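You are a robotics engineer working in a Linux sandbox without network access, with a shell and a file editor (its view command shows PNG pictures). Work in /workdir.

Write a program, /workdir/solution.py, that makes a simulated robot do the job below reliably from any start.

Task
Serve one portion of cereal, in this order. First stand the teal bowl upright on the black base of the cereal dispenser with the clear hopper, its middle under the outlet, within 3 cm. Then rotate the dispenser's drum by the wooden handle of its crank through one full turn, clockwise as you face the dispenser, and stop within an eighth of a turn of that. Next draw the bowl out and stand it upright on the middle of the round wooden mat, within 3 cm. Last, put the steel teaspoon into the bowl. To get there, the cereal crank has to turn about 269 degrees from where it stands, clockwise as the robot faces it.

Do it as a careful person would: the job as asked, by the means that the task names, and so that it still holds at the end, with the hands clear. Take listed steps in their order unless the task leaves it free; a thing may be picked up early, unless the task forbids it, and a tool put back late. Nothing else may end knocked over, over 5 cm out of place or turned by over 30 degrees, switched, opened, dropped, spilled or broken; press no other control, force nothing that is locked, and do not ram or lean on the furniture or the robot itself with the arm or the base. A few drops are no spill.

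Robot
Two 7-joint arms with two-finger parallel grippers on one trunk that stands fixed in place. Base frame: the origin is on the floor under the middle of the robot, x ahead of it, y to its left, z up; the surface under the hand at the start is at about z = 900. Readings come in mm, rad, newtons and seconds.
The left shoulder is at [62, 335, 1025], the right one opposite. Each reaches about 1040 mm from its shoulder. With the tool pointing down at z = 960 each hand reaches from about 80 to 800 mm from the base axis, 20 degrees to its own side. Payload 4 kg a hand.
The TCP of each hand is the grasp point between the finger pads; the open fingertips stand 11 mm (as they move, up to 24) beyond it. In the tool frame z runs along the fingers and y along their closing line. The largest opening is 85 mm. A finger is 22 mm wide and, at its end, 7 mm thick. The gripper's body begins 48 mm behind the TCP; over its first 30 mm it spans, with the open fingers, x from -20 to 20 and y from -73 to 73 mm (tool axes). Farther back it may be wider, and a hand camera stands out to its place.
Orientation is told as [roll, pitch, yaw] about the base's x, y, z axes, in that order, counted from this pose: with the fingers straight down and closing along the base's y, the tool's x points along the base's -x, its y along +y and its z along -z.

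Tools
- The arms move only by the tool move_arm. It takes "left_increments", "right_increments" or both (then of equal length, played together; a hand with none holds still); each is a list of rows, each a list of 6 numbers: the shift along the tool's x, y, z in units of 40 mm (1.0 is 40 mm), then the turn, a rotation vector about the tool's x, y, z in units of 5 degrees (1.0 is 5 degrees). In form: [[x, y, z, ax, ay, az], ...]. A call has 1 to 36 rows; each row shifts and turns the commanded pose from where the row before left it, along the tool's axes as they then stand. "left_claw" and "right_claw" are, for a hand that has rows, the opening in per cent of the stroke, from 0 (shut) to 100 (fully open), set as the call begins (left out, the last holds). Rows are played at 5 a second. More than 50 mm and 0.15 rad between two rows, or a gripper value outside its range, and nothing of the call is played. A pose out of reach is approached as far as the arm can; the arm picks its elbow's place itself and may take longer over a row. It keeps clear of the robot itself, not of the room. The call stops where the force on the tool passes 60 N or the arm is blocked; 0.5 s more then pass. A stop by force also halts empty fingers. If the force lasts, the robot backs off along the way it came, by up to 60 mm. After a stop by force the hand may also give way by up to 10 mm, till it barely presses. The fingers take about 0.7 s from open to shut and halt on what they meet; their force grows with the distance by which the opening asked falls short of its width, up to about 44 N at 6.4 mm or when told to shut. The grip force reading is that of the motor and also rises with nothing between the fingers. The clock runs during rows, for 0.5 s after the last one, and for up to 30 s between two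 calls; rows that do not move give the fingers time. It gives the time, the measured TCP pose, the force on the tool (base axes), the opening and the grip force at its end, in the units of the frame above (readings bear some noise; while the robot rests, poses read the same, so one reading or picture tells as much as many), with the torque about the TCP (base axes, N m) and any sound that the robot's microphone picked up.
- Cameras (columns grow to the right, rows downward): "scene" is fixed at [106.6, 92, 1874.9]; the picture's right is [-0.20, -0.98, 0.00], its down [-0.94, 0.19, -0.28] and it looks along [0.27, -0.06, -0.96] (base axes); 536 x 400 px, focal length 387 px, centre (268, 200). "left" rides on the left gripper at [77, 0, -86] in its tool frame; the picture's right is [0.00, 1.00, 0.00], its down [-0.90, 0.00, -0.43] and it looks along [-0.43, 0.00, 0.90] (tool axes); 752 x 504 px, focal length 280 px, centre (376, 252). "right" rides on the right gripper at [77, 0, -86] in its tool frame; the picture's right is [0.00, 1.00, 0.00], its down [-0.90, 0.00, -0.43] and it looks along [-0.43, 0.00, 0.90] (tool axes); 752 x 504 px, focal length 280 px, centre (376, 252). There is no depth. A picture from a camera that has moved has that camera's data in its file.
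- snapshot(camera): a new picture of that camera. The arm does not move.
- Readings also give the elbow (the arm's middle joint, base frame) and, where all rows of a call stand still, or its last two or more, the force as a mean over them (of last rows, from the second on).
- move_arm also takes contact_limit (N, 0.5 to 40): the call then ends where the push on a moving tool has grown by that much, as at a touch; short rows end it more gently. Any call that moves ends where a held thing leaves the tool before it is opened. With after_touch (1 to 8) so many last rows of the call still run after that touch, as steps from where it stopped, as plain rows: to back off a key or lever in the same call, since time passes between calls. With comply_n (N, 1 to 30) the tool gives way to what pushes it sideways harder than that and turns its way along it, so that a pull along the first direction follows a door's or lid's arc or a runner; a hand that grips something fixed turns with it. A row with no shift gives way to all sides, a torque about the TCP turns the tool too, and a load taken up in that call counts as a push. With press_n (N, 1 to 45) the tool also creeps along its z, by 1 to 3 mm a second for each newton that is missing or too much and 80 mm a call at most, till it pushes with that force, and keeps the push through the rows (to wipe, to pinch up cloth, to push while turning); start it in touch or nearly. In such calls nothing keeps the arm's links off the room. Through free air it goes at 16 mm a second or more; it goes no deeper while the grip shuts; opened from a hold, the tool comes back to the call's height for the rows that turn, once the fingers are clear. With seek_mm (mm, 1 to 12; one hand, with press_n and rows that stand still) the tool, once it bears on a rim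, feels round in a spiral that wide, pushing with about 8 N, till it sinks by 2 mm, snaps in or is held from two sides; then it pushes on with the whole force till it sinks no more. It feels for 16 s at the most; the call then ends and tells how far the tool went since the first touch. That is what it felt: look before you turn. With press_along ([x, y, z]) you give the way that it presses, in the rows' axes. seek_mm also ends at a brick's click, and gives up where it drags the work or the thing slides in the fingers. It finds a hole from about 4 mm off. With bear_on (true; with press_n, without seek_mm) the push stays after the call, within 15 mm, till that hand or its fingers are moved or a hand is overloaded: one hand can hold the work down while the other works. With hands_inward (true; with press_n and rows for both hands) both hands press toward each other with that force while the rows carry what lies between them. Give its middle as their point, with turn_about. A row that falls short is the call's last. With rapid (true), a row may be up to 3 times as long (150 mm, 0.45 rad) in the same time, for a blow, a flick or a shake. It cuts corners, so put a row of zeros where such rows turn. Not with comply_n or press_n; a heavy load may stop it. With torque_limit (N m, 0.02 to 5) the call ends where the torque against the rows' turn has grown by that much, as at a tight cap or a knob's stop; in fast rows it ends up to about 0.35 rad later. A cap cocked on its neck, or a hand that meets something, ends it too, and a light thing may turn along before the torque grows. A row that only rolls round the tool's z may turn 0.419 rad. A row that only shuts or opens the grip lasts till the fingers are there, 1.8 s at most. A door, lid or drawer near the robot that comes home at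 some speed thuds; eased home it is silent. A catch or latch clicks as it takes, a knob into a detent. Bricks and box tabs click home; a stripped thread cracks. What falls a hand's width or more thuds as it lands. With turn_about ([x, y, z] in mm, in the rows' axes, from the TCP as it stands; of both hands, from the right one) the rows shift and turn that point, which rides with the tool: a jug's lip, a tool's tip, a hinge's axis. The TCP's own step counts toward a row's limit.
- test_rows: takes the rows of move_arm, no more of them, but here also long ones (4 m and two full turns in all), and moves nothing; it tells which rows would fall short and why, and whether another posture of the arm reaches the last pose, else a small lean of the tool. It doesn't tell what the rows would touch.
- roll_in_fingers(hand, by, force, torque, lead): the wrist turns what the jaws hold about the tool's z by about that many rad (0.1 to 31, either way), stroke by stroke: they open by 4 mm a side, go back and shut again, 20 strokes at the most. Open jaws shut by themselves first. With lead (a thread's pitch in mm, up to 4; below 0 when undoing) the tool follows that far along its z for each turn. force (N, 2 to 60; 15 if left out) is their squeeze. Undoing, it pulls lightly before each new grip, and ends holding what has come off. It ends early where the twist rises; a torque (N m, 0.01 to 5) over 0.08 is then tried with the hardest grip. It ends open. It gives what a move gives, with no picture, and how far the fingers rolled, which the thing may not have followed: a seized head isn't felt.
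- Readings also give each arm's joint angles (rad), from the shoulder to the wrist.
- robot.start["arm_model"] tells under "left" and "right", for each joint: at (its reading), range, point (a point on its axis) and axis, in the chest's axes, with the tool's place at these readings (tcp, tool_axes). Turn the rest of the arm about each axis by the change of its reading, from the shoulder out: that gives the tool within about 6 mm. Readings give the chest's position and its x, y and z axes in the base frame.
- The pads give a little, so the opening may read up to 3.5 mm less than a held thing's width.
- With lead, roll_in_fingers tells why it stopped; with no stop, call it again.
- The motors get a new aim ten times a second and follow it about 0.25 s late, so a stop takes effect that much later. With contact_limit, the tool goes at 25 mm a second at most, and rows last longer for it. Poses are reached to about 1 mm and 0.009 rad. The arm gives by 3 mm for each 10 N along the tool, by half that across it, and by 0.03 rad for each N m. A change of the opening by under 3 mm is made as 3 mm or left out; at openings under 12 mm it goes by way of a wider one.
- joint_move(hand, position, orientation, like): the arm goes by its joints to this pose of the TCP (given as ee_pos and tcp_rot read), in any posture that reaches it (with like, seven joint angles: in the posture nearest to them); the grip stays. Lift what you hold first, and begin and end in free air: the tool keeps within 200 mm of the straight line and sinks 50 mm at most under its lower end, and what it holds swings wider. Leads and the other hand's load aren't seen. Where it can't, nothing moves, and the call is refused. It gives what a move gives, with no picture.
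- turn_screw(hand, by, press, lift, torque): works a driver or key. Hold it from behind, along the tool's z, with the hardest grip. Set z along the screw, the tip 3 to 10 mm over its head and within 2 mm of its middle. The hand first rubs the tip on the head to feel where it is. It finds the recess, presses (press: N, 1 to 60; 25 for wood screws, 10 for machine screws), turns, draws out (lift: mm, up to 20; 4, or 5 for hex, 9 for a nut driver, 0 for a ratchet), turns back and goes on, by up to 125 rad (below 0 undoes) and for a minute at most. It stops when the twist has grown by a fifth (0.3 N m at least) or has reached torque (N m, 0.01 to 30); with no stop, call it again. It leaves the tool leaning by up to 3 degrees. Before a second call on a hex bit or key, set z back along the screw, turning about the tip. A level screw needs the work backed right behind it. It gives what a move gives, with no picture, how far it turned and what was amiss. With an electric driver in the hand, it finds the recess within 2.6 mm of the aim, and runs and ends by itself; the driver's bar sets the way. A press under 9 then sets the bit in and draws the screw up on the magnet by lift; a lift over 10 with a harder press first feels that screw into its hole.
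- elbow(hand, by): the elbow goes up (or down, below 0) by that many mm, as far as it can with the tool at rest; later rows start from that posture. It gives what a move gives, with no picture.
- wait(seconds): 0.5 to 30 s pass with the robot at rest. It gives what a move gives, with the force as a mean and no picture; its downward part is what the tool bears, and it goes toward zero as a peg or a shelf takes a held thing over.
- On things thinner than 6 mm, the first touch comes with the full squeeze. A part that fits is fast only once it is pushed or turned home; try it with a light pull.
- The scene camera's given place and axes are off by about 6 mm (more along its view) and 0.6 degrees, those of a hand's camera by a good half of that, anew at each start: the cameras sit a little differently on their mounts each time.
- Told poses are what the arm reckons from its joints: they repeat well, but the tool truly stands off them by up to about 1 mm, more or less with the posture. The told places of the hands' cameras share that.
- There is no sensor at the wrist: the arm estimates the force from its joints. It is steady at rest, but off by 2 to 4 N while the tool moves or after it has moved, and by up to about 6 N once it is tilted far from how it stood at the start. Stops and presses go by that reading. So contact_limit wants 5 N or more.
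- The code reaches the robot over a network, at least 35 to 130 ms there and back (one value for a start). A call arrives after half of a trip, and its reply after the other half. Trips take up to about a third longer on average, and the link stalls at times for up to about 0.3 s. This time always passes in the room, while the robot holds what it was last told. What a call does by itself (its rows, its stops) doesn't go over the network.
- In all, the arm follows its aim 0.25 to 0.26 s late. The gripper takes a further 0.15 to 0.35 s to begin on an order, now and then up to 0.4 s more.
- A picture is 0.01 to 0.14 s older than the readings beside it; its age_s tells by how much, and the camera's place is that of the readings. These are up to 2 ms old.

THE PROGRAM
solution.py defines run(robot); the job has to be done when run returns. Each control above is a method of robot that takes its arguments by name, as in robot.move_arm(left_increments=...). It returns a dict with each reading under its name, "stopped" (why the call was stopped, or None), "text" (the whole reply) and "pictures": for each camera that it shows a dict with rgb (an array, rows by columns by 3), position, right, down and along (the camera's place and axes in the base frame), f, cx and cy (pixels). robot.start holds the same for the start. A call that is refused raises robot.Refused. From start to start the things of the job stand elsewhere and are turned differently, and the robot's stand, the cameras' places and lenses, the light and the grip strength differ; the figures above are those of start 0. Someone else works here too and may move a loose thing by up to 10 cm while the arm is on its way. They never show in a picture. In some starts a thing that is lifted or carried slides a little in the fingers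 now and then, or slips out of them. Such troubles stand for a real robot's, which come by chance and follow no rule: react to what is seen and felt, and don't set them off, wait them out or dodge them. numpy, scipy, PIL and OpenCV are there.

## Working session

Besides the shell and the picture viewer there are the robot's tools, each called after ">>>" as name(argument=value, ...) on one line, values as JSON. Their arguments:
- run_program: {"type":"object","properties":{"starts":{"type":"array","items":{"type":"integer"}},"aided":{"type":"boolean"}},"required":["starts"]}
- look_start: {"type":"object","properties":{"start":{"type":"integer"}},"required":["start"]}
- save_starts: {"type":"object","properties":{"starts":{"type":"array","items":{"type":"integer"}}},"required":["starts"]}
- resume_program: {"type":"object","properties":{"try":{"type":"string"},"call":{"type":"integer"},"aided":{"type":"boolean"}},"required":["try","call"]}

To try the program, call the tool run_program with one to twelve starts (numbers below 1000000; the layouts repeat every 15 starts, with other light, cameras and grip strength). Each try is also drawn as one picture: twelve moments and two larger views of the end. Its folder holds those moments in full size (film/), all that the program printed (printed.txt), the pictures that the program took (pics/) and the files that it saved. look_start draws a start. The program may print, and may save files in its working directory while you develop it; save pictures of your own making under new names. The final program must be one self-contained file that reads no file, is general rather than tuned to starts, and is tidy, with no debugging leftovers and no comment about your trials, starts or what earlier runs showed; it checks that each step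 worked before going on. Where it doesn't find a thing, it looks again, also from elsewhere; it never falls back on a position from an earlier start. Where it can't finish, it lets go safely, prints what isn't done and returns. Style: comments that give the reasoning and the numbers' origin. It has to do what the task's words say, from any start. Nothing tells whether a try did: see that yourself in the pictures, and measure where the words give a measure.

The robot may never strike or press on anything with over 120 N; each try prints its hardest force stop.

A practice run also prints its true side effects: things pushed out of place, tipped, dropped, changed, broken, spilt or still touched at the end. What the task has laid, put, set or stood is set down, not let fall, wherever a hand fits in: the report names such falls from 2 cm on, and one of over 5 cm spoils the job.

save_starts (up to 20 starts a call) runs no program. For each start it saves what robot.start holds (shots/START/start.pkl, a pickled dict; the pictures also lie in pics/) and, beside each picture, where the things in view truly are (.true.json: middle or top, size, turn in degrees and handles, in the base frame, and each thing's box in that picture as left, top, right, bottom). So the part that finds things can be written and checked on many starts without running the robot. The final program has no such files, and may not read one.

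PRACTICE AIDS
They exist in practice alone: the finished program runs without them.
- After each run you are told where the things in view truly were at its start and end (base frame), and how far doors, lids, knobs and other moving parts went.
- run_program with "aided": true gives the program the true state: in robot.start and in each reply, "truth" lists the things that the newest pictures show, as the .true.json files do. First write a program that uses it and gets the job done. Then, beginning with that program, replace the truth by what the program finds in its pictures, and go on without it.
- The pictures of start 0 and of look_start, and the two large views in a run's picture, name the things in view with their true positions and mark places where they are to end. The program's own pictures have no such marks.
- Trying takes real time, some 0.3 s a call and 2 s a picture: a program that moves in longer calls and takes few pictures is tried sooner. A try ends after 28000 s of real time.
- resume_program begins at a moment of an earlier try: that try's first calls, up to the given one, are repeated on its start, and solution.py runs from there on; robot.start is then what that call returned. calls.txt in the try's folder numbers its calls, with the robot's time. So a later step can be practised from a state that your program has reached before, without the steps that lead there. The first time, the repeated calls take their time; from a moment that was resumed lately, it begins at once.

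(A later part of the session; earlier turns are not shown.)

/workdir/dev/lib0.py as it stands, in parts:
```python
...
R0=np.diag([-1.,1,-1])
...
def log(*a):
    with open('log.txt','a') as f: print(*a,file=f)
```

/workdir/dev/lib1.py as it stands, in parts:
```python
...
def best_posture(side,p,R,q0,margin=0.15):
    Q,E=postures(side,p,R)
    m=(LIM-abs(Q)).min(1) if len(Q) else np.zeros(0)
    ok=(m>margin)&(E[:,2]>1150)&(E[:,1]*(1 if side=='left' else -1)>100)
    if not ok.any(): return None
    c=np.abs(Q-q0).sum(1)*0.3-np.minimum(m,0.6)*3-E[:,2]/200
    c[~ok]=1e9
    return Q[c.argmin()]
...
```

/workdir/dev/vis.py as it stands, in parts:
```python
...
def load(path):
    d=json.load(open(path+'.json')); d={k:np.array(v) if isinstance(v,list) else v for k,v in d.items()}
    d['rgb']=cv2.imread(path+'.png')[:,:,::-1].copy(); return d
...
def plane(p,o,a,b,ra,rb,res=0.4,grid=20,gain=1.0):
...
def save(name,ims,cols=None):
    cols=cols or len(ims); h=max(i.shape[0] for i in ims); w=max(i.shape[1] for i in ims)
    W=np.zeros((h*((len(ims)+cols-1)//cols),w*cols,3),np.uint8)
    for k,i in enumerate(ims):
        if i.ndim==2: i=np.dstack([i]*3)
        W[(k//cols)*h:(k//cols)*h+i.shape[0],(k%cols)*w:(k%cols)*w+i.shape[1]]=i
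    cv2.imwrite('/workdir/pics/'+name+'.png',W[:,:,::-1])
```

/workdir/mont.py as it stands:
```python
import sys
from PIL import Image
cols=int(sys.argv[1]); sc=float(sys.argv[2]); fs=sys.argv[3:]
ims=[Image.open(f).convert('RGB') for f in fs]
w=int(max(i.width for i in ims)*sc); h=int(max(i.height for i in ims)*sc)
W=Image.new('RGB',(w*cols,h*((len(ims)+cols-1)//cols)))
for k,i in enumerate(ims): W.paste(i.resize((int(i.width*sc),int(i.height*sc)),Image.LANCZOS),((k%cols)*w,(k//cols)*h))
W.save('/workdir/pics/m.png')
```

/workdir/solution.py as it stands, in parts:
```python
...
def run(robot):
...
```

```bash
cd /workdir/runs/004_start13; cat > /workdir/sh.py <<'E'
import sys,re
last={}
for l in open(sys.argv[1]):
    l=l.rstrip()
    if l.startswith('   '):
        k=l.split('[')[0]
        if last.get(k)==l: continue
        last[k]=l; print(l); continue
    l=re.sub(r'rot \[[^]]*\] ','',l); l=l.replace(' stop None [] None','').replace(', ',',')
    l=re.sub(r'(\d\.\d)\d\d(?=[],])',r'\1',l); print(l)
E
python3 /workdir/sh.py log.txt; ls pics/*.png | xargs -n1 basename | tr '\n' ' '
```

```text
right t 3.8 want [ 330 -300 1200] pos [329.8,-300.6,1199.7] F [2.0,-1.0,-1.3] M [0.15,0.27,0.03] gap 85.3 0.1 q [-1.3,1.0,-2.7,1.8,0.7,1.5,2.7]
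left t 6.7 want [ 297.7   33.2 1041.7] pos [298.0,33.9,1041.8] F [1.5,-0.8,1.3] M [0.39,0.44,0.08] gap 42.4 0.0 q [0.2,-0.2,-0.7,2.26,0.2,0.4,1.0]
    cereal bowl [388.0, -30.0, 930.0] 0 [900.0, 959.0] None
    cereal crank [588.0, -39.0, 1063.0] None None 91.2
    cereal dispenser [678.0, -20.0, 1080.0] 0 [900.0, 1260.0] None
    teaspoon [457.0, -213.0, 903.0] 0 [900.0, 906.0] None
left t 9.4 want [329.3  11.1 955.7] pos [329.3,10.7,955.0] F [1.3,-1.6,1.1] M [0.16,0.45,-0.06] gap 42.4 0.0 q [-1.1,-0.2,-1.9,2.3,0.52,-0.0,0.7]
left t 11.5 want [329.3  11.1 955.7] pos [329.4,11.1,955.9] F [0.5,-1.9,1.7] M [0.46,0.52,0.1] gap 2.7 30.5 q [-1.1,-0.2,-2.0,2.3,0.5,0.0,0.73]
    cereal bowl [389.0, -32.0, 945.0] 15 [892.0, 997.0] None
left t 13.5 want [329.3  11.1 975.7] pos [328.3,11.5,975.9] F [-0.2,-1.8,-2.4] M [0.41,0.28,0.09] gap 2.7 30.4 q [-0.9,-0.1,-1.8,2.3,0.5,0.0,0.7]
    cereal bowl [388.0, -33.0, 966.0] 16 [913.0, 1019.0] None
left t 18.4 want [601.3  21.1 975.7] pos [602.4,21.8,975.0] F [0.4,-0.3,-1.3] M [0.29,0.55,-0.1] gap 2.7 30.6 q [-2.5,-0.4,-2.8,1.7,-0.8,0.3,2.5]
    cereal bowl [662.0, -22.0, 964.0] 15 [911.0, 1017.0] None
left t 20.8 want [601.3  21.1 952.7] pos [601.8,20.8,959.2] F [1.3,-0.3,1.2] M [0.37,0.47,-0.02] gap 2.7 30.7 q [-2.4,-0.4,-2.77,1.8,-1.0,0.3,2.7] stop stopped in row 8 (left hand): the force on the tool changed by as much as was asked; the commanded pose now lies on the row's line,as far along as the tool got [] None
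    cereal bowl [661.0, -23.0, 949.0] 16 [895.0, 1002.0] None
left t 22.9 want [601.8  20.8 959.2] pos [601.8,20.7,958.9] F [2.3,-1.2,2.6] M [0.4,0.42,-0.06] gap 34.0 0.6 q [-2.4,-0.4,-2.7,1.8,-1.0,0.3,2.7]
    cereal bowl [667.0, -25.0, 942.0] 1 [911.0, 974.0] None
    cereal crank [588.0, -39.0, 1063.0] None None 91.3
    cereal dispenser [677.0, -20.0, 1080.0] 0 [900.0, 1260.0] None
left t 25.6 want [ 475.5   89.1 1077.2] pos [474.4,89.5,1076.4] F [1.9,0.0,0.2] M [0.07,0.33,-0.13] gap 34.0 0.0 q [-1.9,-0.01,-2.3,1.9,-0.3,0.4,2.0]
    cereal bowl [664.0, -25.0, 942.0] 0 [912.0, 971.0] None
left t 27.6 want [ 400  250 1150] pos [400.0,249.3,1150.8] F [-0.9,-2.4,0.6] M [0.39,0.09,0.06] gap 34.0 0.1 q [-2.1,0.4,-2.4,1.9,0.0,0.8,1.9]
right t 34.9 want [ 458.   -46.  1062.5] pos [459.0,-46.4,1062.6] F [-2.1,1.2,0.2] M [-0.1,0.04,-0.39] gap 51.2 0.1 q [-1.5,-0.6,-2.5,2.3,1.9,1.1,2.0]
right t 37.0 want [ 558.   -46.  1062.5] pos [557.6,-45.8,1062.7] F [0.1,2.3,-0.2] M [-0.25,0.09,-0.53] gap 51.2 0.1 q [-1.7,-0.7,-2.4,2.1,2.1,1.0,1.9]
right t 39.1 want [ 558.   -46.  1062.5] pos [557.5,-45.9,1062.8] F [-0.4,2.3,1.8] M [-0.11,0.03,-0.57] gap 19.9 20.4 q [-1.7,-0.7,-2.4,2.2,2.2,1.0,1.9]
right t 41.2 want [ 558.   -42.2 1049.5] pos [557.6,-41.8,1049.6] F [-2.2,5.1,3.8] M [-0.11,-0.08,-0.55] gap 19.9 20.0 q [-1.8,-0.7,-2.6,2.1,2.1,1.1,1.4]
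    cereal crank [588.0, -36.0, 1053.0] None None 122.4
    cereal dispenser [678.0, -20.0, 1080.0] 0 [900.0, 1260.0] None
right t 43.5 want [ 558.   -32.5 1040.2] pos [557.9,-32.0,1040.7] F [-4.7,3.6,4.4] M [-0.26,-0.02,-0.32] gap 19.9 19.9 q [-1.7,-0.7,-2.5,2.1,2.1,1.1,0.9]
    cereal crank [588.0, -29.0, 1047.0] None None 152.1
right t 45.7 want [ 558.   -19.5 1037. ] pos [557.7,-19.8,1037.3] F [-2.8,3.8,3.2] M [-0.23,-0.39,-0.29] gap 19.9 20.3 q [-1.8,-0.7,-2.6,2.1,2.1,1.1,0.4]
    cereal crank [588.0, -20.0, 1044.0] None None 180.5
right t 47.9 want [ 558.    -6.5 1040.8] pos [557.6,-7.8,1039.5] F [-6.4,1.7,2.7] M [-0.2,-0.28,-0.38] gap 19.9 19.9 q [-1.7,-0.7,-2.5,2.0,2.0,1.0,-0.0]
    cereal crank [588.0, -12.0, 1046.0] None None 207.0
right t 50.2 want [ 558.     2.8 1050.5] pos [557.7,2.7,1048.6] F [-4.8,3.0,0.1] M [-0.34,-0.23,-0.59] gap 19.9 20.2 q [-1.7,-0.7,-2.5,2.0,2.0,1.0,-0.5]
    cereal crank [588.0, -4.0, 1053.0] None None 236.8
right t 52.4 want [ 558.     6.  1063.5] pos [557.9,7.2,1061.6] F [-5.3,4.3,-0.9] M [-0.07,-0.2,-0.75] gap 19.9 19.8 q [-1.7,-0.7,-2.6,2.0,2.0,1.0,-0.9]
    cereal crank [588.0, -1.0, 1062.0] None None 266.3
right t 54.7 want [ 558.     2.2 1076.5] pos [557.7,4.6,1075.3] F [-2.1,6.2,-3.3] M [0.02,0.04,-0.47] gap 19.9 20.0 q [-1.7,-0.7,-2.6,2.0,2.0,1.0,-1.4]
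    cereal crank [588.0, -3.0, 1071.0] None None 296.4
right t 56.9 want [ 558.    -7.5 1085.8] pos [557.7,-6.9,1086.1] F [-3.7,5.8,-3.9] M [-0.02,0.1,-0.34] gap 19.9 20.1 q [-1.7,-0.6,-2.6,2.0,2.0,1.0,-1.9]
    cereal bowl [665.0, -26.0, 942.0] 0 [912.0, 971.0] None
    cereal crank [588.0, -12.0, 1079.0] None None 326.7
    cereal dispenser [678.0, -21.0, 1080.0] 0 [900.0, 1260.0] None
right t 59.1 want [ 558.   -20.5 1089. ] pos [558.2,-20.8,1090.5] F [-4.0,7.9,-3.0] M [-0.14,0.07,-0.52] gap 19.9 20.3 q [-1.8,-0.6,-2.6,2.1,2.1,1.0,-2.5]
    cereal crank [588.0, -22.0, 1082.0] None None 357.0
    cereal dispenser [678.0, -22.0, 1080.0] 0 [900.0, 1260.0] None
right t 62.0 want [ 558.2  -20.8 1090.5] pos [558.2,-20.8,1090.5] F [-0.7,4.9,-1.0] M [-0.16,-0.05,-0.87] gap 51.7 0.2 q [-1.81,-0.6,-2.6,2.1,2.1,1.0,-2.5]
right t 63.5 want [ 458.   -20.5 1089. ] pos [460.5,-22.9,1090.6] F [-0.4,2.4,-0.3] M [-0.16,0.07,-0.44] gap 51.7 0.1 q [-1.5,-0.5,-2.6,2.2,1.8,1.1,-2.4]
    cereal crank [588.0, -22.0, 1082.0] None None 357.1
000_left.png 000_right.png 000_scene.png 004_left.png 006_left.png 007_right.png 009_left.png 010_right.png 013_left.png 014_right.png 016_left.png 017_right.png 020_left.png 021_right.png 023_left.png 024_right.png 026_left.png 031_right.png 033_right.png 034_left.png 038_left.png 040_left.png 042_left.png 045_left.png 047_left.png 049_left.png 052_left.png 054_left.png 056_left.png 060_right.png 061_left.png 062_scene.png 
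```

```bash
cd /workdir/runs/004_start13/pics; python3 /workdir/mont.py 3 0.7 004_left.png 006_left.png 013_left.png 016_left.png 017_right.png 026_left.png 031_right.png 033_right.png 045_left.png 056_left.png 060_right.png 061_left.png
```

```text
(no output)
```

View /workdir/pics/m.png

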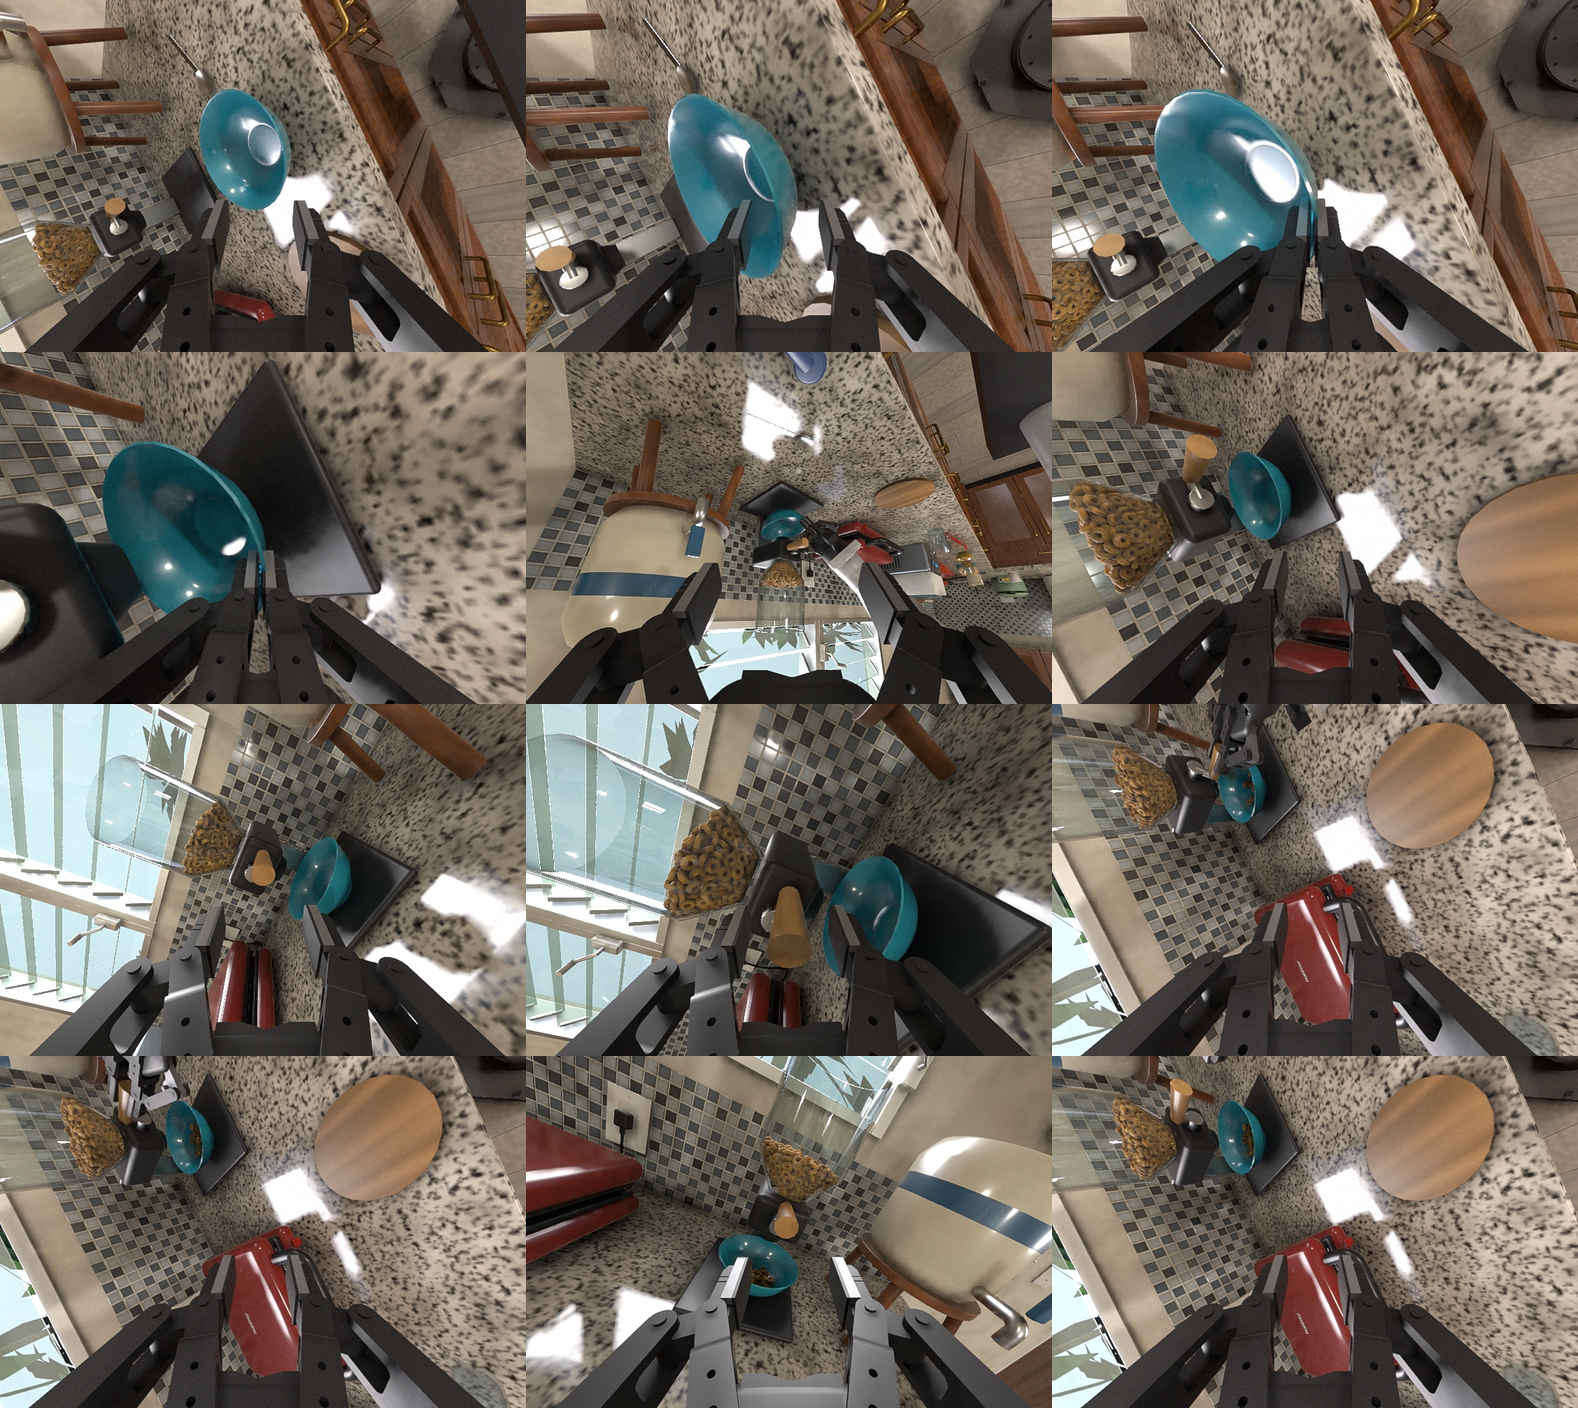

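```bash
cd /workdir; python3 - <<'E'
import pickle,numpy as np
exec(open('dev/lib0.py').read()); exec(open('dev/lib1.py').read())
for s in range(15):
    d=pickle.load(open(f'shots/{s}/start.pkl','rb'))
    print(s,np.round(d['left_joint angles'],1),np.round(d['right_joint angles'],1),d['right_elbow'])
Rz=lambda a:Rot.from_euler('z',a,degrees=True).as_matrix(); Ry=lambda a:Rot.from_euler('y',a,degrees=True).as_matrix()
for side,sg in (('left',1),('right',-1)):
    q0=np.array(d[side+'_joint angles'])
    for p,R in (([320,sg*180,1300],Ry(-22)@Rz(sg*20)@R0),([380,sg*180,1300],Ry(-20)@Rz(sg*85)@R0),([300,sg*330,1300],Rz(-sg*25)@Ry(-25)@Rz(sg*90)@R0)):
        print(side,best_posture(side,p,R,q0).round(2))
E
```

```text
0 [ 0.5  0.  -0.   1.2  0.   1.9  2.6] [ 0.6  0.1 -0.   1.3  0.   1.7  2.5] [112.0, -299.0, 1440.9]
1 [ 0.6  0.2 -0.1  1.2  0.   1.7  2.4] [ 0.5  0.   0.   1.3 -0.   1.8  2.6] [68.9, -331.0, 1445.0]
2 [ 0.6  0.1 -0.   1.3  0.   1.7  2.5] [-0.6  0.2 -1.1  1.3  0.2  1.7  2.7] [115.1, -381.1, 1438.9]
3 [ 0.6  0.2 -0.   1.2  0.   1.7  2.5] [-0.8  0.3 -1.5  1.4  0.3  1.7  2.5] [138.0, -425.9, 1427.0]
4 [ 0.6  0.1 -0.   1.3  0.   1.7  2.5] [-1.   0.3 -1.7  1.4  0.3  1.8  2.6] [115.1, -449.8, 1425.0]
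5 [ 0.6  0.1 -0.   1.4  0.   1.7  2.6] [ 0.5  0.1 -0.   1.3  0.   1.8  2.6] [85.0, -321.9, 1444.8]
6 [ 0.6  0.2 -0.   1.2  0.   1.7  2.5] [ 1.4 -0.1  0.9  1.4  0.1  1.9  2.6] [61.1, -375.1, 1443.0]
7 [ 0.6  0.3 -0.2  1.2  0.   1.7  2.4] [ 2.3 -0.3  1.6  1.4  0.3  1.7  2.5] [154.9, -416.0, 1426.2]
8 [ 0.5  0.5 -0.2  0.8  0.1  1.8  2.4] [-0.   0.   0.2  1.4 -0.   1.7 -3. ] [75.1, -336.1, 1445.0]
9 [ 0.7  0.2  0.   1.2 -0.   1.7  2.5] [ 1.9 -0.4  1.2  1.4  0.4  1.9  2.5] [127.0, -484.0, 1411.0]
10 [ 0.4  0.1 -0.2  1.2  0.   1.8  2.5] [ 0.5  0.1 -0.   1.2  0.   1.8  2.6] [88.0, -321.0, 1445.1]
11 [ 0.7  0.3  0.   1.2 -0.   1.7  2.4] [ 0.9 -0.   0.4  1.3  0.   1.9  2.7] [56.8, -343.2, 1445.1]
12 [ 0.7  0.3 -0.   1.   0.   1.8  2.4] [ 1.2  0.2  1.6  1.4 -0.2  1.7 -2.7] [101.1, -261.0, 1438.0]
13 [ 0.7  0.2  0.   1.3 -0.   1.7  2.5] [-0.5  0.2 -1.1  1.3  0.2  1.7  2.6] [141.2, -383.0, 1434.0]
14 [ 0.5  0.1 -0.1  1.4  0.   1.7  2.6] [ 0.3  0.  -0.2  1.4  0.   1.7  2.6] [72.1, -332.1, 1445.0]
left [ 0.55 -0.17 -0.18  1.25  0.23  1.76  2.14]
left [ 0.61 -0.04  0.    1.13  0.2   1.76  1.11]
left [ 0.5  -0.4   0.35  1.38  0.01  1.72  1.87]
right [ 0.31 -0.18 -0.34  1.25  0.17  1.75  2.2 ]
right [ 0.61 -0.04  0.    1.13  0.2   1.76  1.11]
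right [ 0.26 -0.37  0.28  1.38 -0.09  1.72  2.  ]
```

```bash
cd /workdir; python3 - <<'E'
import sys; sys.path.insert(0,'/workdir/dev')
from vis import *
def ray(p,u,v): return p['along']+p['right']*(u-p['cx'])/p['f']+p['down']*(v-p['cy'])/p['f']
def onz(p,u,v,z): d=ray(p,u,v); return (p['position']+d*(z-p['position'][2])/d[2]).round()
s0=load('shots/0/pics/000_scene'); s1=load('shots/1/pics/000_scene'); s5=load('shots/5/pics/000_scene')
print('pole foot',onz(s0,315,363,896),onz(s1,243,370,896))
for z in (1400,1500,1600): print(z,'head led',onz(s0,453,381,z),onz(s5,385,257,z), onz(s5,262,325,z), onz(s5,440,235,z),onz(s5,485,300,z),onz(s5,320,398,z))
P=lambda r,n: load(f'/workdir/runs/{r}/pics/'+n)
a=plane(P('003_start14','012_right'),[620,-300,0],[0,-1,0],[0,0,1],(-150,150),(900,1300),res=.7,gain=.7)
b=plane(P('004_start13','017_right'),[650,-300,0],[1,0,0],[0,1,0],(-200,200),(-200,200),res=.7) if 0 else plane(P('004_start13','004_left'),[649,-300,0],[1,0,0],[0,0,1],(-220,180),(900,1300),res=.7,gain=.7)
c=plane(load('shots/14/pics/000_scene'),[749,-300,1107],[1,0,0],[0,1,0],(-200,200),(-200,200),res=.7,gain=.7)
d=plane(P('004_start13','061_left'),[660,-22,912],[1,0,0],[0,1,0],(-140,160),(-140,140),res=.6,gain=.6)
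e=plane(load('shots/2/pics/000_scene'),[676,280,1005],[1,0,0],[0,1,0],(-220,180),(-200,200),res=.7,gain=.7)
f=plane(load('shots/0/pics/000_right'),[372,-154,902],[1,0,0],[0,1,0],(-80,80),(-80,80),res=.3,grid=10)
save('a',[a,b,c,d,e,f],3)
E
```

```text
pole foot [-29.   7. 896.] [-36.   6. 896.]
1400 head led [  -9.  -97. 1400.] [  50.  -68. 1400.] [  16.  105. 1400.] [  56. -148. 1400.] [ -35. -165. 1400.] [ -79.   65. 1400.]
1500 head led [  15.  -57. 1500.] [  38.  -33. 1500.] [  10.  105. 1500.] [  43.  -97. 1500.] [ -30. -111. 1500.] [ -65.   73. 1500.]
1600 head led [  40.  -17. 1600.] [2.6e+01 1.0e+00 1.6e+03] [   5.  105. 1600.] [  30.  -46. 1600.] [ -25.  -57. 1600.] [ -51.   81. 1600.]
```

View /workdir/pics/a.png

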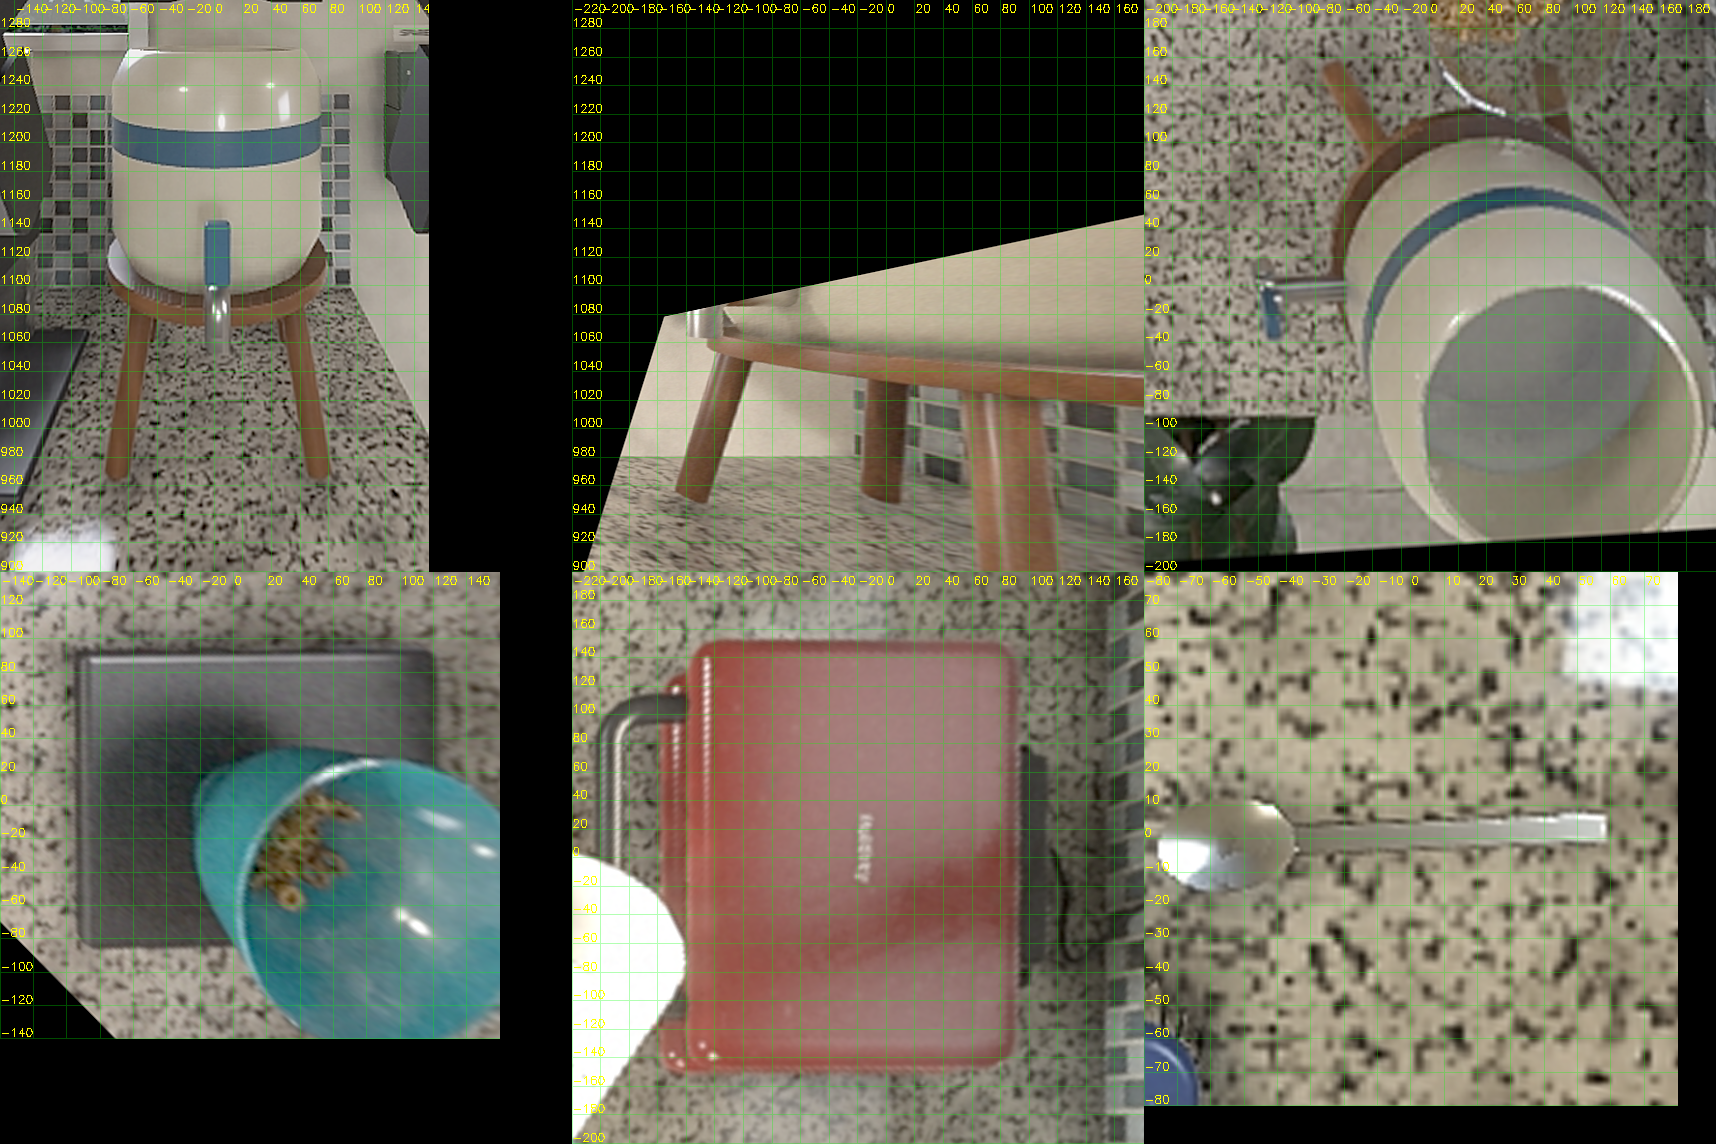

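```bash
mkdir -p /workdir/src; cd /workdir; cat > src/a_head.py <<'E'
"""Serve one portion of cereal: bowl under the outlet, crank round, bowl onto the mat, spoon in.

The cameras are first calibrated on the speckled counter. Every thing is found by fitting its
known shape to several pictures, is looked at again just before it is touched, and is measured
once more after each step. Lengths are mm, angles rad, poses 4 x 4 matrices in the base frame.
The sizes of the things and of the hand were read off rectified close-up pictures.
"""
import itertools
import math
from math import cos, pi, radians, sin

import cv2
import numpy as np
from scipy.optimize import least_squares
from scipy.spatial.transform import Rotation

X, Y, UP = np.eye(3)

# Bowl: outer (radius, height) from foot to rim. Its wall leans out by 25 degrees at the rim.
BOWL = ((30.0, 0.0), (50.0, 21.0), (62.0, 38.0), (72.0, 59.0))
FOOT_R, (RIM_R, RIM_Z), WALL_LEAN = BOWL[0][0], BOWL[-1], radians(25)
MAT_R, MAT_Z = 75.0, 10.0
# Dispenser. Its frame lies on the counter under the outlet, x pointing to its back.
BASE_FRONT, BASE_BACK, BASE_HALF, BASE_Z = -90.0, 125.0, 90.0, 12.0
AXLE_Z, CRANK_R = 163.0, 26.0
HANDLE_END, HANDLE_ROOT = -112.0, -62.0
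# The task gives 269 degrees as the way from where the crank stands to the drum's full turn.
CRANK_TURN = radians(269)
# Spoon. Its frame lies on the counter under the tip of its head, x pointing along the handle.
SPOON_LENGTH, HEAD_LENGTH, HEAD_WIDTH, STEM_WIDTH = 128.0, 40.0, 26.0, 8.0
TIPS = 24.0  # nearly shut fingertips stand this far beyond the TCP
STROKE = 85.0


class Trouble(Exception):
    """An attempt went wrong; the step that made it may look and try again."""


# ------------------------------------------------------------------ geometry

def unit(v):
    return np.asarray(v, float) / np.linalg.norm(v)


def wrap(angle):
    return (angle + pi) % (2 * pi) - pi


def apart(a, b):
    """Distance of two places as seen from above."""
    return math.hypot(a[0] - b[0], a[1] - b[1])


def shift(x, y, z):
    pose = np.eye(4)
    pose[:3, 3] = x, y, z
    return pose


def turn(axis, angle):
    x, y, z = axis
    cross = np.array([[0, -z, y], [z, 0, -x], [-y, x, 0]])
    pose = np.eye(4)
    pose[:3, :3] += sin(angle) * cross + (1 - cos(angle)) * cross @ cross
    return pose


def standing(x, y, z, yaw=0.0):
    return shift(x, y, z) @ turn(UP, yaw)


def frame(origin, z, x):
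    """The pose with this origin and z axis whose x axis lies nearest to x."""
    z = unit(z)
    x = unit(x - z * np.dot(x, z))
    pose = shift(*origin)
    pose[:3, :3] = np.column_stack([x, np.cross(z, x), z])
    return pose


def carry(pose, points):
    """Points given in a pose's frame, in the frame that the pose is given in."""
    return np.asarray(points, float) @ pose[:3, :3].T + pose[:3, 3]


def ring(radius, z, count):
    angles = np.linspace(0, 2 * pi, count, endpoint=False)
    return np.column_stack([radius * np.cos(angles), radius * np.sin(angles), np.full(count, z)])


def rotation_vector(matrix):
    return Rotation.from_matrix(matrix[:3, :3]).as_rotvec()


def straight(poses, step, swing):
    """The poses after the first, filled in so that no stride is over step mm or swing rad."""
    dense = []
    for a, b in zip(poses, poses[1:]):
        way, spin = b[:3, 3] - a[:3, 3], rotation_vector(a[:3, :3].T @ b[:3, :3])
        angle = np.linalg.norm(spin)
        count = max(1, math.ceil(max(np.linalg.norm(way) / step, angle / swing)))
        dense += [shift(*way * k / count) @ a @ turn(spin / max(angle, 1e-9), angle * k / count)
                  for k in range(1, count + 1)]
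    return dense


def blend(keys, step, swing):
    """Rows (x, y, z, yaw, tilt) filled in evenly between the key rows, the first included."""
    keys = np.array(keys, float)
    dense = [keys[0]]
    for a, b in zip(keys, keys[1:]):
        count = math.ceil(max(np.linalg.norm((b - a)[:3]) / step, abs(b - a)[3:].max() / swing))
        dense += [a + (b - a) * k / count for k in range(1, count + 1)]
    return dense


def handle_place(angle, x):
    """A point on the handle's axis in the dispenser's frame; the angle counts clockwise from up."""
    return np.array([x, -CRANK_R * sin(angle), AXLE_Z + CRANK_R * cos(angle)])


E
cat > src/c_arm.py <<'E'
# ------------------------------------------------------------------ room and arms

def hand_balls(gap):
    """Balls (x, y, z, radius) in the tool frame that cover the hand behind its finger pads."""
    balls = [(-43, 0, -105, 26), (82, 0, -103, 27)]  # the box at its back and the camera
    balls += [(0, 0, -z, 41) for z in range(118, 310, 32)]
    for side in (-1, 1):
        balls += [(0, side * (gap / 2 + 13), -22, 16), (0, side * (gap / 4 + 39), -46, 14),
                  (0, side * (gap / 9 + 54), -70, 11), (0, side * 22, -78, 22),
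                  (62, side * 24, -158, 27)]
    return np.array(balls, float)


class Room:
    """What is known of the things, and how far a set of balls keeps from them."""

    def __init__(self):
        self.top = 900.0  # height of the counter, as the task gives it, until it is measured
        self.dispenser = self.crock = self.press = None  # poses on the counter
        self.crank = None  # angle of the handle
        self.bowl = self.mat = None  # middle of the bowl's foot and of the mat's top

    def blocks(self, with_bowl):
        """Upright blocks: frame, x range, y range, z range and a radius that rounds them out."""
        blocks = [(shift(-33, 0, 0), 0, 0, 0, 0, 0, 1700, 35),  # the robot's own mast and head
                  (shift(-10, 0, 0), -30, 30, -90, 90, 1520, 1700, 30)]
        if self.dispenser is not None:
            _, y, z = handle_place(self.crank, 0)
            blocks += [(self.dispenser, *block) for block in (
                (BASE_FRONT, BASE_BACK, -BASE_HALF, BASE_HALF, 0, BASE_Z, 0),
                (-30, 117, -30, 30, 136, 195, 8),  # drum housing
                (0, 0, 0, 0, 115, 136, 26),  # outlet
                (HANDLE_ROOT, -38, -13, 13, AXLE_Z - 13, AXLE_Z + 13, 0),  # hub
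                (HANDLE_END, HANDLE_ROOT, y - 11, y + 11, z - 11, z + 11, 0),
                (100, 125, -19, 19, 0, 195, 0),  # post
                (0, 0, 0, 0, 195, 222, 48), (0, 0, 0, 0, 222, 360, 65))]  # hopper
        if self.crock is not None:
            blocks += [(self.crock, *block) for block in (
                (0, 0, 0, 0, 130, 362, 112), (-85, 85, -85, 85, 0, 130, 12),  # body and legs
                (-165, -100, 0, 0, 155, 255, 14))]  # spigot
        if self.press is not None:
            blocks += [(self.press, *block) for block in (
                (-120, 120, -135, 135, 0, 120, 15), (-157, -120, -95, 95, 75, 97, 15))]
        if with_bowl and self.bowl is not None:
            blocks.append((shift(*self.bowl), 0, 0, 0, 0, 0, RIM_Z, RIM_R))
        return blocks

    def clearance(self, centres, radii, with_bowl=True):
        least = math.inf
        for pose, x0, x1, y0, y1, z0, z1, rounding in self.blocks(with_bowl):
            local = (centres - pose[:3, 3]) @ pose[:3, :3]
            out = np.maximum(np.array([x0, y0, z0]) - local, local - np.array([x1, y1, z1]))
            flat = np.hypot(*np.maximum(out[..., :2], 0).T).T - rounding
            away = np.hypot(np.maximum(flat, 0), np.maximum(out[..., 2], 0))
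            least = min(least, (away - radii).min())
        return least

    def sweep(self, poses, balls, with_bowl=True):
        """The least clearance of balls that ride on the tool through these poses."""
        poses = np.array(poses)
        centres = balls[:, :3] @ poses[:, :3, :3].transpose(0, 2, 1) + poses[:, None, :3, 3]
        return min(self.clearance(centres, balls[:, 3], with_bowl),
                   (centres[..., 2] - balls[:, 3]).min() - self.top)


class Arm:
    """One arm: its kinematics, its readings and its moves, all by poses in the base frame."""

    DOWN = np.diag([-1.0, 1.0, -1.0])  # the tool's axes at roll = pitch = yaw = 0

    def __init__(self, robot, side):
        self.robot, self.side = robot, side
        self.sign = 1 if side == "left" else -1
        model, chest = robot.start["arm_model"][side], np.array(robot.start["chest position"])
        self.zero, self.limits = np.array(model["at"]), np.array(model["range"])
        self.points = np.array(model["point"]) + chest
        self.axes = np.array([unit(axis) for axis in model["axis"]])
        self.tool = frame(model["tcp"] + chest, model["tool_axes"][2], model["tool_axes"][0])
        self.read(robot.start)

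    def read(self, reply):
        self.pose = shift(*reply[self.side + "_ee_pos"])
        angles = reply[self.side + "_tcp_rot"]
        self.pose[:3, :3] = Rotation.from_euler("xyz", angles).as_matrix() @ self.DOWN
        self.joints = np.array(reply[self.side + "_joint angles"])
        self.gap = reply[self.side + "_finger_gap"]

    def chain(self, joints):
        """The tool's pose, and a point on each joint's axis with that axis."""
        pose, points, axes = np.eye(4), [], []
        for point, axis, angle in zip(self.points, self.axes, joints - self.zero):
            points.append(carry(pose, point))
            axes.append(pose[:3, :3] @ axis)
            pose = pose @ shift(*point) @ turn(axis, angle) @ shift(*-point)
        return pose @ self.tool, np.array(points), np.array(axes)

    def balls(self, joints):
        """Centres and radii of balls that cover the whole arm, fingertips included."""
        pose, points, _ = self.chain(joints)
        links = np.vstack([np.linspace(points[1], points[3], 9),
                           np.linspace(points[3], points[5], 7)])
        hand = np.vstack([hand_balls(self.gap), [0, 0, 0, 28]])
        return (np.vstack([links, carry(pose, hand[:, :3])]),
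                np.concatenate([np.full(len(links), 50.0), hand[:, 3]]))

    def margin(self, joints):
        return min((joints - self.limits[:, 0]).min(), (self.limits[:, 1] - joints).min())

    def solve(self, joints, target):
        """The joints that reach the target by the least change (damped least squares), or None."""
        for _ in range(12):
            pose, points, axes = self.chain(joints)
            # 300 mm, the length of the hand, weigh as much as one rad.
            error = np.concatenate([(target - pose)[:3, 3] / 300,
                                    rotation_vector(target[:3, :3] @ pose[:3, :3].T)])
            if np.linalg.norm(error) < 0.004:
                return joints
            slopes = np.vstack([np.cross(axes, pose[:3, 3] - points).T / 300, axes.T])
            joints = joints + slopes.T @ np.linalg.solve(slopes @ slopes.T + 1e-3 * np.eye(6), error)
        return None

    def postures(self, target):
        """Elbow-up postures for a pose, the most comfortable first."""
        shoulder = self.points[1]
        upper, fore, hand = np.linalg.norm(
            np.diff([*self.points[[1, 3, 5]], self.tool[:3, 3]], axis=0), axis=1)
        wrist = carry(target, [0, 0, -hand])
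        reach = np.linalg.norm(wrist - shoulder)
        if not upper - fore < reach < upper + fore - 10:
            return []
        line = frame(shoulder, wrist - shoulder, UP)
        along = (reach ** 2 + upper ** 2 - fore ** 2) / (2 * reach)
        height = math.sqrt(upper ** 2 - along ** 2)
        found = []
        for swivel in np.radians([4, -20, 25, -45, 45]):
            # Shoulder and wrist are taken as ball joints (z-y-z angles); solve() does the rest.
            elbow = carry(line, [height * cos(swivel), height * sin(swivel), along])
            first, second = unit(elbow - shoulder), unit(wrist - elbow)
            hinge = np.cross(first, second)
            upper_axes = frame(elbow, first, np.cross(hinge, first))[:3, :3]
            fore_axes = frame(elbow, second, np.cross(hinge, second))[:3, :3]
            a = Rotation.from_matrix(upper_axes).as_euler("ZYZ")
            if abs(a[2]) > pi / 2:
                a = wrap(a * [1, -1, 1] + [pi, 0, pi])
            b = Rotation.from_matrix(fore_axes.T @ target[:3, :3] * [-1, -1, 1]).as_euler("ZYZ")
            for c in (b, wrap(b * [1, -1, 1] + [pi, 0, pi])):
                seed = np.array([-a[0], a[1], a[2], math.acos(first @ second), *c])
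                seed[::2] *= self.sign
                joints = self.solve(seed, target)
                if joints is not None and self.margin(joints) > 0.1:
                    effort = 0.2 * abs(joints - self.joints).max() + 0.5 * abs(swivel)
                    found.append((effort - min(self.margin(joints), 0.5), joints))
        return [joints for _, joints in sorted(found, key=lambda item: item[0])]

    def follow(self, joints, poses, margin):
        """The postures along a path, or None if a joint comes within the margin of its limit."""
        track = []
        for pose in poses:
            joints = self.solve(joints, pose)
            if joints is None or self.margin(joints) < margin:
                return None
            track.append(joints)
        return track

    def swing(self, joints):
        """Go by the joints into this posture."""
        pose = self.chain(joints)[0]
        angles = Rotation.from_matrix(pose[:3, :3] @ self.DOWN).as_euler("xyz")
        try:
            reply = self.robot.joint_move(hand=self.side, position=pose[:3, 3].tolist(),
                                          orientation=angles.tolist(), like=joints.tolist())
        except self.robot.Refused as refusal:
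            raise Trouble(f"the {self.side} arm cannot swing there ({refusal})") from None
        self.read(reply)
        if reply["stopped"]:
            raise Trouble(f"the {self.side} arm was stopped ({reply['stopped']})")

    def move(self, poses, step=35.0, swing=0.13, gap=None, rest=2, touch=None):
        """Go straight through the poses, then rest some rows. With touch (N), tell if it was felt."""
        poses = [self.pose] + straight([self.pose, *poses], step, swing)
        rows = []
        for a, b in zip(poses, poses[1:]):
            local = np.linalg.inv(a) @ b
            rows.append([*local[:3, 3] / 40, *np.degrees(rotation_vector(local)) / 5])
        rows = np.array(rows + [[0.0] * 6] * rest).tolist()
        options = {} if touch is None else {"contact_limit": touch}
        if gap is not None:
            options[self.side + "_claw"] = 100 * gap / STROKE
        for first in range(0, len(rows), 36):
            reply = self.robot.move_arm(**{self.side + "_increments": rows[first:first + 36]}, **options)
            self.read(reply)
            if reply["stopped"] and touch is not None:
                return True
            if reply["stopped"]:
                raise Trouble(f"the {self.side} arm was stopped ({reply['stopped']})")
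        if np.linalg.norm((self.pose - poses[-1])[:3, 3]) > 10:
            raise Trouble(f"the {self.side} arm fell short of its aim")
        return False

    def fingers(self, gap):
        """Set the opening. Six rows and the call's end cover the gripper's 0.75 s lag and 0.7 s run."""
        self.move([], gap=gap, rest=6)


E
cat src/a_head.py src/c_arm.py > /tmp/t.py; cat >> /tmp/t.py <<'E'
import pickle,time
class R: pass
r=R(); r.start=pickle.load(open('/workdir/shots/13/start.pkl','rb'))
L=Arm(r,'left')
def rimpose(c,al,th):
    al=radians(al); th=radians(th); e=np.array([-cos(al),sin(al),0]); z=-e*sin(th)-UP*cos(th)
    return frame(np.array(c)+64.6*e+47.3*UP-11*z,z,np.cross(UP,e))
g=rimpose([388,-30,900],35,40); pre=g@shift(0,0,-60)
way=[shift(0,0,40)@pre,g,shift(0,0,20)@g,shift(0,0,8)@rimpose([660,-20,912],35,40)]
q=L.joints; p=L.pose; t=time.time()
for w in way:
    q=L.follow(q,straight([p,w],40,.14),-1)[-1]; p=w; print(q.round(2))
print(time.time()-t); t=time.time()
for q in L.postures(g): print(q.round(2))
print(time.time()-t)
E
python3 /tmp/t.py
```

```text
[ 0.46 -0.2  -0.57  2.27  0.42  0.44  0.79]
[ 0.25  0.19 -0.94  2.37  1.58  0.48 -0.36]
[ 0.19  0.12 -0.96  2.33  1.36  0.42 -0.13]
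[-0.13  0.62 -0.93  1.77  1.18  0.46  0.7 ]
0.014112234115600586
[ 1.57  0.1   0.52  2.41 -1.6  -0.24  2.79]
[ 2.3   0.27  1.47  2.43 -1.44  0.07  2.67]
[ 1.57  0.1   0.52  2.41  1.54  0.24 -0.34]
[ 0.03  0.34 -1.28  2.37 -1.54 -0.68  2.77]
[-0.93 -0.58 -1.47  2.37 -1.52  0.49  2.75]
[ 0.03  0.34 -1.28  2.37  1.6   0.68 -0.37]
[ 2.3   0.28  1.48  2.42  1.71 -0.08 -0.48]
[-0.93 -0.58 -1.47  2.37  1.62 -0.49 -0.4 ]
0.006314277648925781
```

```bash
cd /workdir; cat src/a_head.py src/c_arm.py > /tmp/t.py; cat >> /tmp/t.py <<'E'
import pickle,re,ast
class R: pass
r=R(); r.start=pickle.load(open('/workdir/shots/13/start.pkl','rb'))
A={s:Arm(r,s) for s in ('left','right')}
for f in ('004_start13','003_start14'):
  prev=None
  for l in open(f'/workdir/runs/{f}/log.txt'):
    if l[0]==' ': continue
    a=A[l.split()[0]]; q=np.array(ast.literal_eval(re.search(r' q (\[.*?\])',l).group(1)))
    T,P,_=a.chain(q); line=frame(P[1],P[5]-P[1],UP); e=carry(np.linalg.inv(line),P[3])
    sw=round(math.degrees(math.atan2(e[1],e[0])))
    if prev is None or abs(sw-prev)>2: print(a.side,l.split()[2],'elbow',P[3].round(),'wrist',P[5].round(),'swivel',sw,q.round(1))
    prev=sw
E
python3 /tmp/t.py
```

```text
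right 3.8 elbow [ 107. -686. 1245.] wrist [ 176. -440. 1429.] swivel 127 [-1.4  1.  -2.7  1.9  0.8  1.5  2.7]
left 6.7 elbow [ -37.  361. 1433.] wrist [ 136.  148. 1280.] swivel 15 [ 0.2 -0.2 -0.7  2.3  0.2  0.4  1. ]
left 18.4 elbow [ 199.  206. 1402.] wrist [ 439.  135. 1212.] swivel 9 [-2.5 -0.5 -2.8  1.8 -0.9  0.3  2.5]
left 25.6 elbow [  48.  316. 1445.] wrist [ 311.  205. 1313.] swivel 3 [-2.  -0.  -2.4  2.  -0.3  0.5  2.1]
left 27.6 elbow [ -60.  470. 1403.] wrist [ 236.  364. 1388.] swivel -34 [-2.2  0.5 -2.4  2.   0.1  0.8  1.9]
right 34.9 elbow [  27.  -66. 1351.] wrist [ 149.  -46. 1062.] swivel -20 [-1.5 -0.7 -2.5  2.3  1.9  1.2  2. ]
right 37.0 elbow [  96.  -50. 1337.] wrist [ 248.  -45. 1062.] swivel -23 [-1.8 -0.7 -2.5  2.2  2.2  1.1  2. ]
right 41.2 elbow [ 116.  -49. 1334.] wrist [ 248.  -42. 1049.] swivel -20 [-1.8 -0.7 -2.6  2.2  2.2  1.1  1.5]
left 2.3 elbow [  40.  341. 1445.] wrist [ 331.  300. 1558.] swivel -1 [ 0.3 -0.1  0.2  1.3  0.   1.9  3. ]
right 3.3 elbow [ 133. -311. 1439.] wrist [ 402. -150. 1460.] swivel 3 [ 0.3  0.2 -0.2  1.3  0.   1.6  2.6]
right 15.0 elbow [  59. -335. 1446.] wrist [ 334. -383. 1299.] swivel 0 [-0.  -0.   0.2  2.1 -1.2  1.2 -1.2]
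right 23.8 elbow [  -6. -137. 1393.] wrist [ 236. -299. 1513.] swivel -53 [-1.3 -0.5 -0.6  1.6 -0.6  1.5 -2.6]
left 37.8 elbow [ 181.  346. 1427.] wrist [ 462.  445. 1327.] swivel 5 [-0.1  0.3  0.3  1.6 -1.2  1.4 -1.3]
right 55.6 elbow [ 149. -416. 1427.] wrist [ 450. -377. 1345.] swivel 16 [-0.7  0.3 -0.8  1.6 -1.2  1.4 -1.3]
left 59.5 elbow [ 188.  267. 1421.] wrist [ 450.   99. 1459.] swivel -2 [ 0.5  0.3 -0.1  1.1  0.   1.7 -0.5]
```

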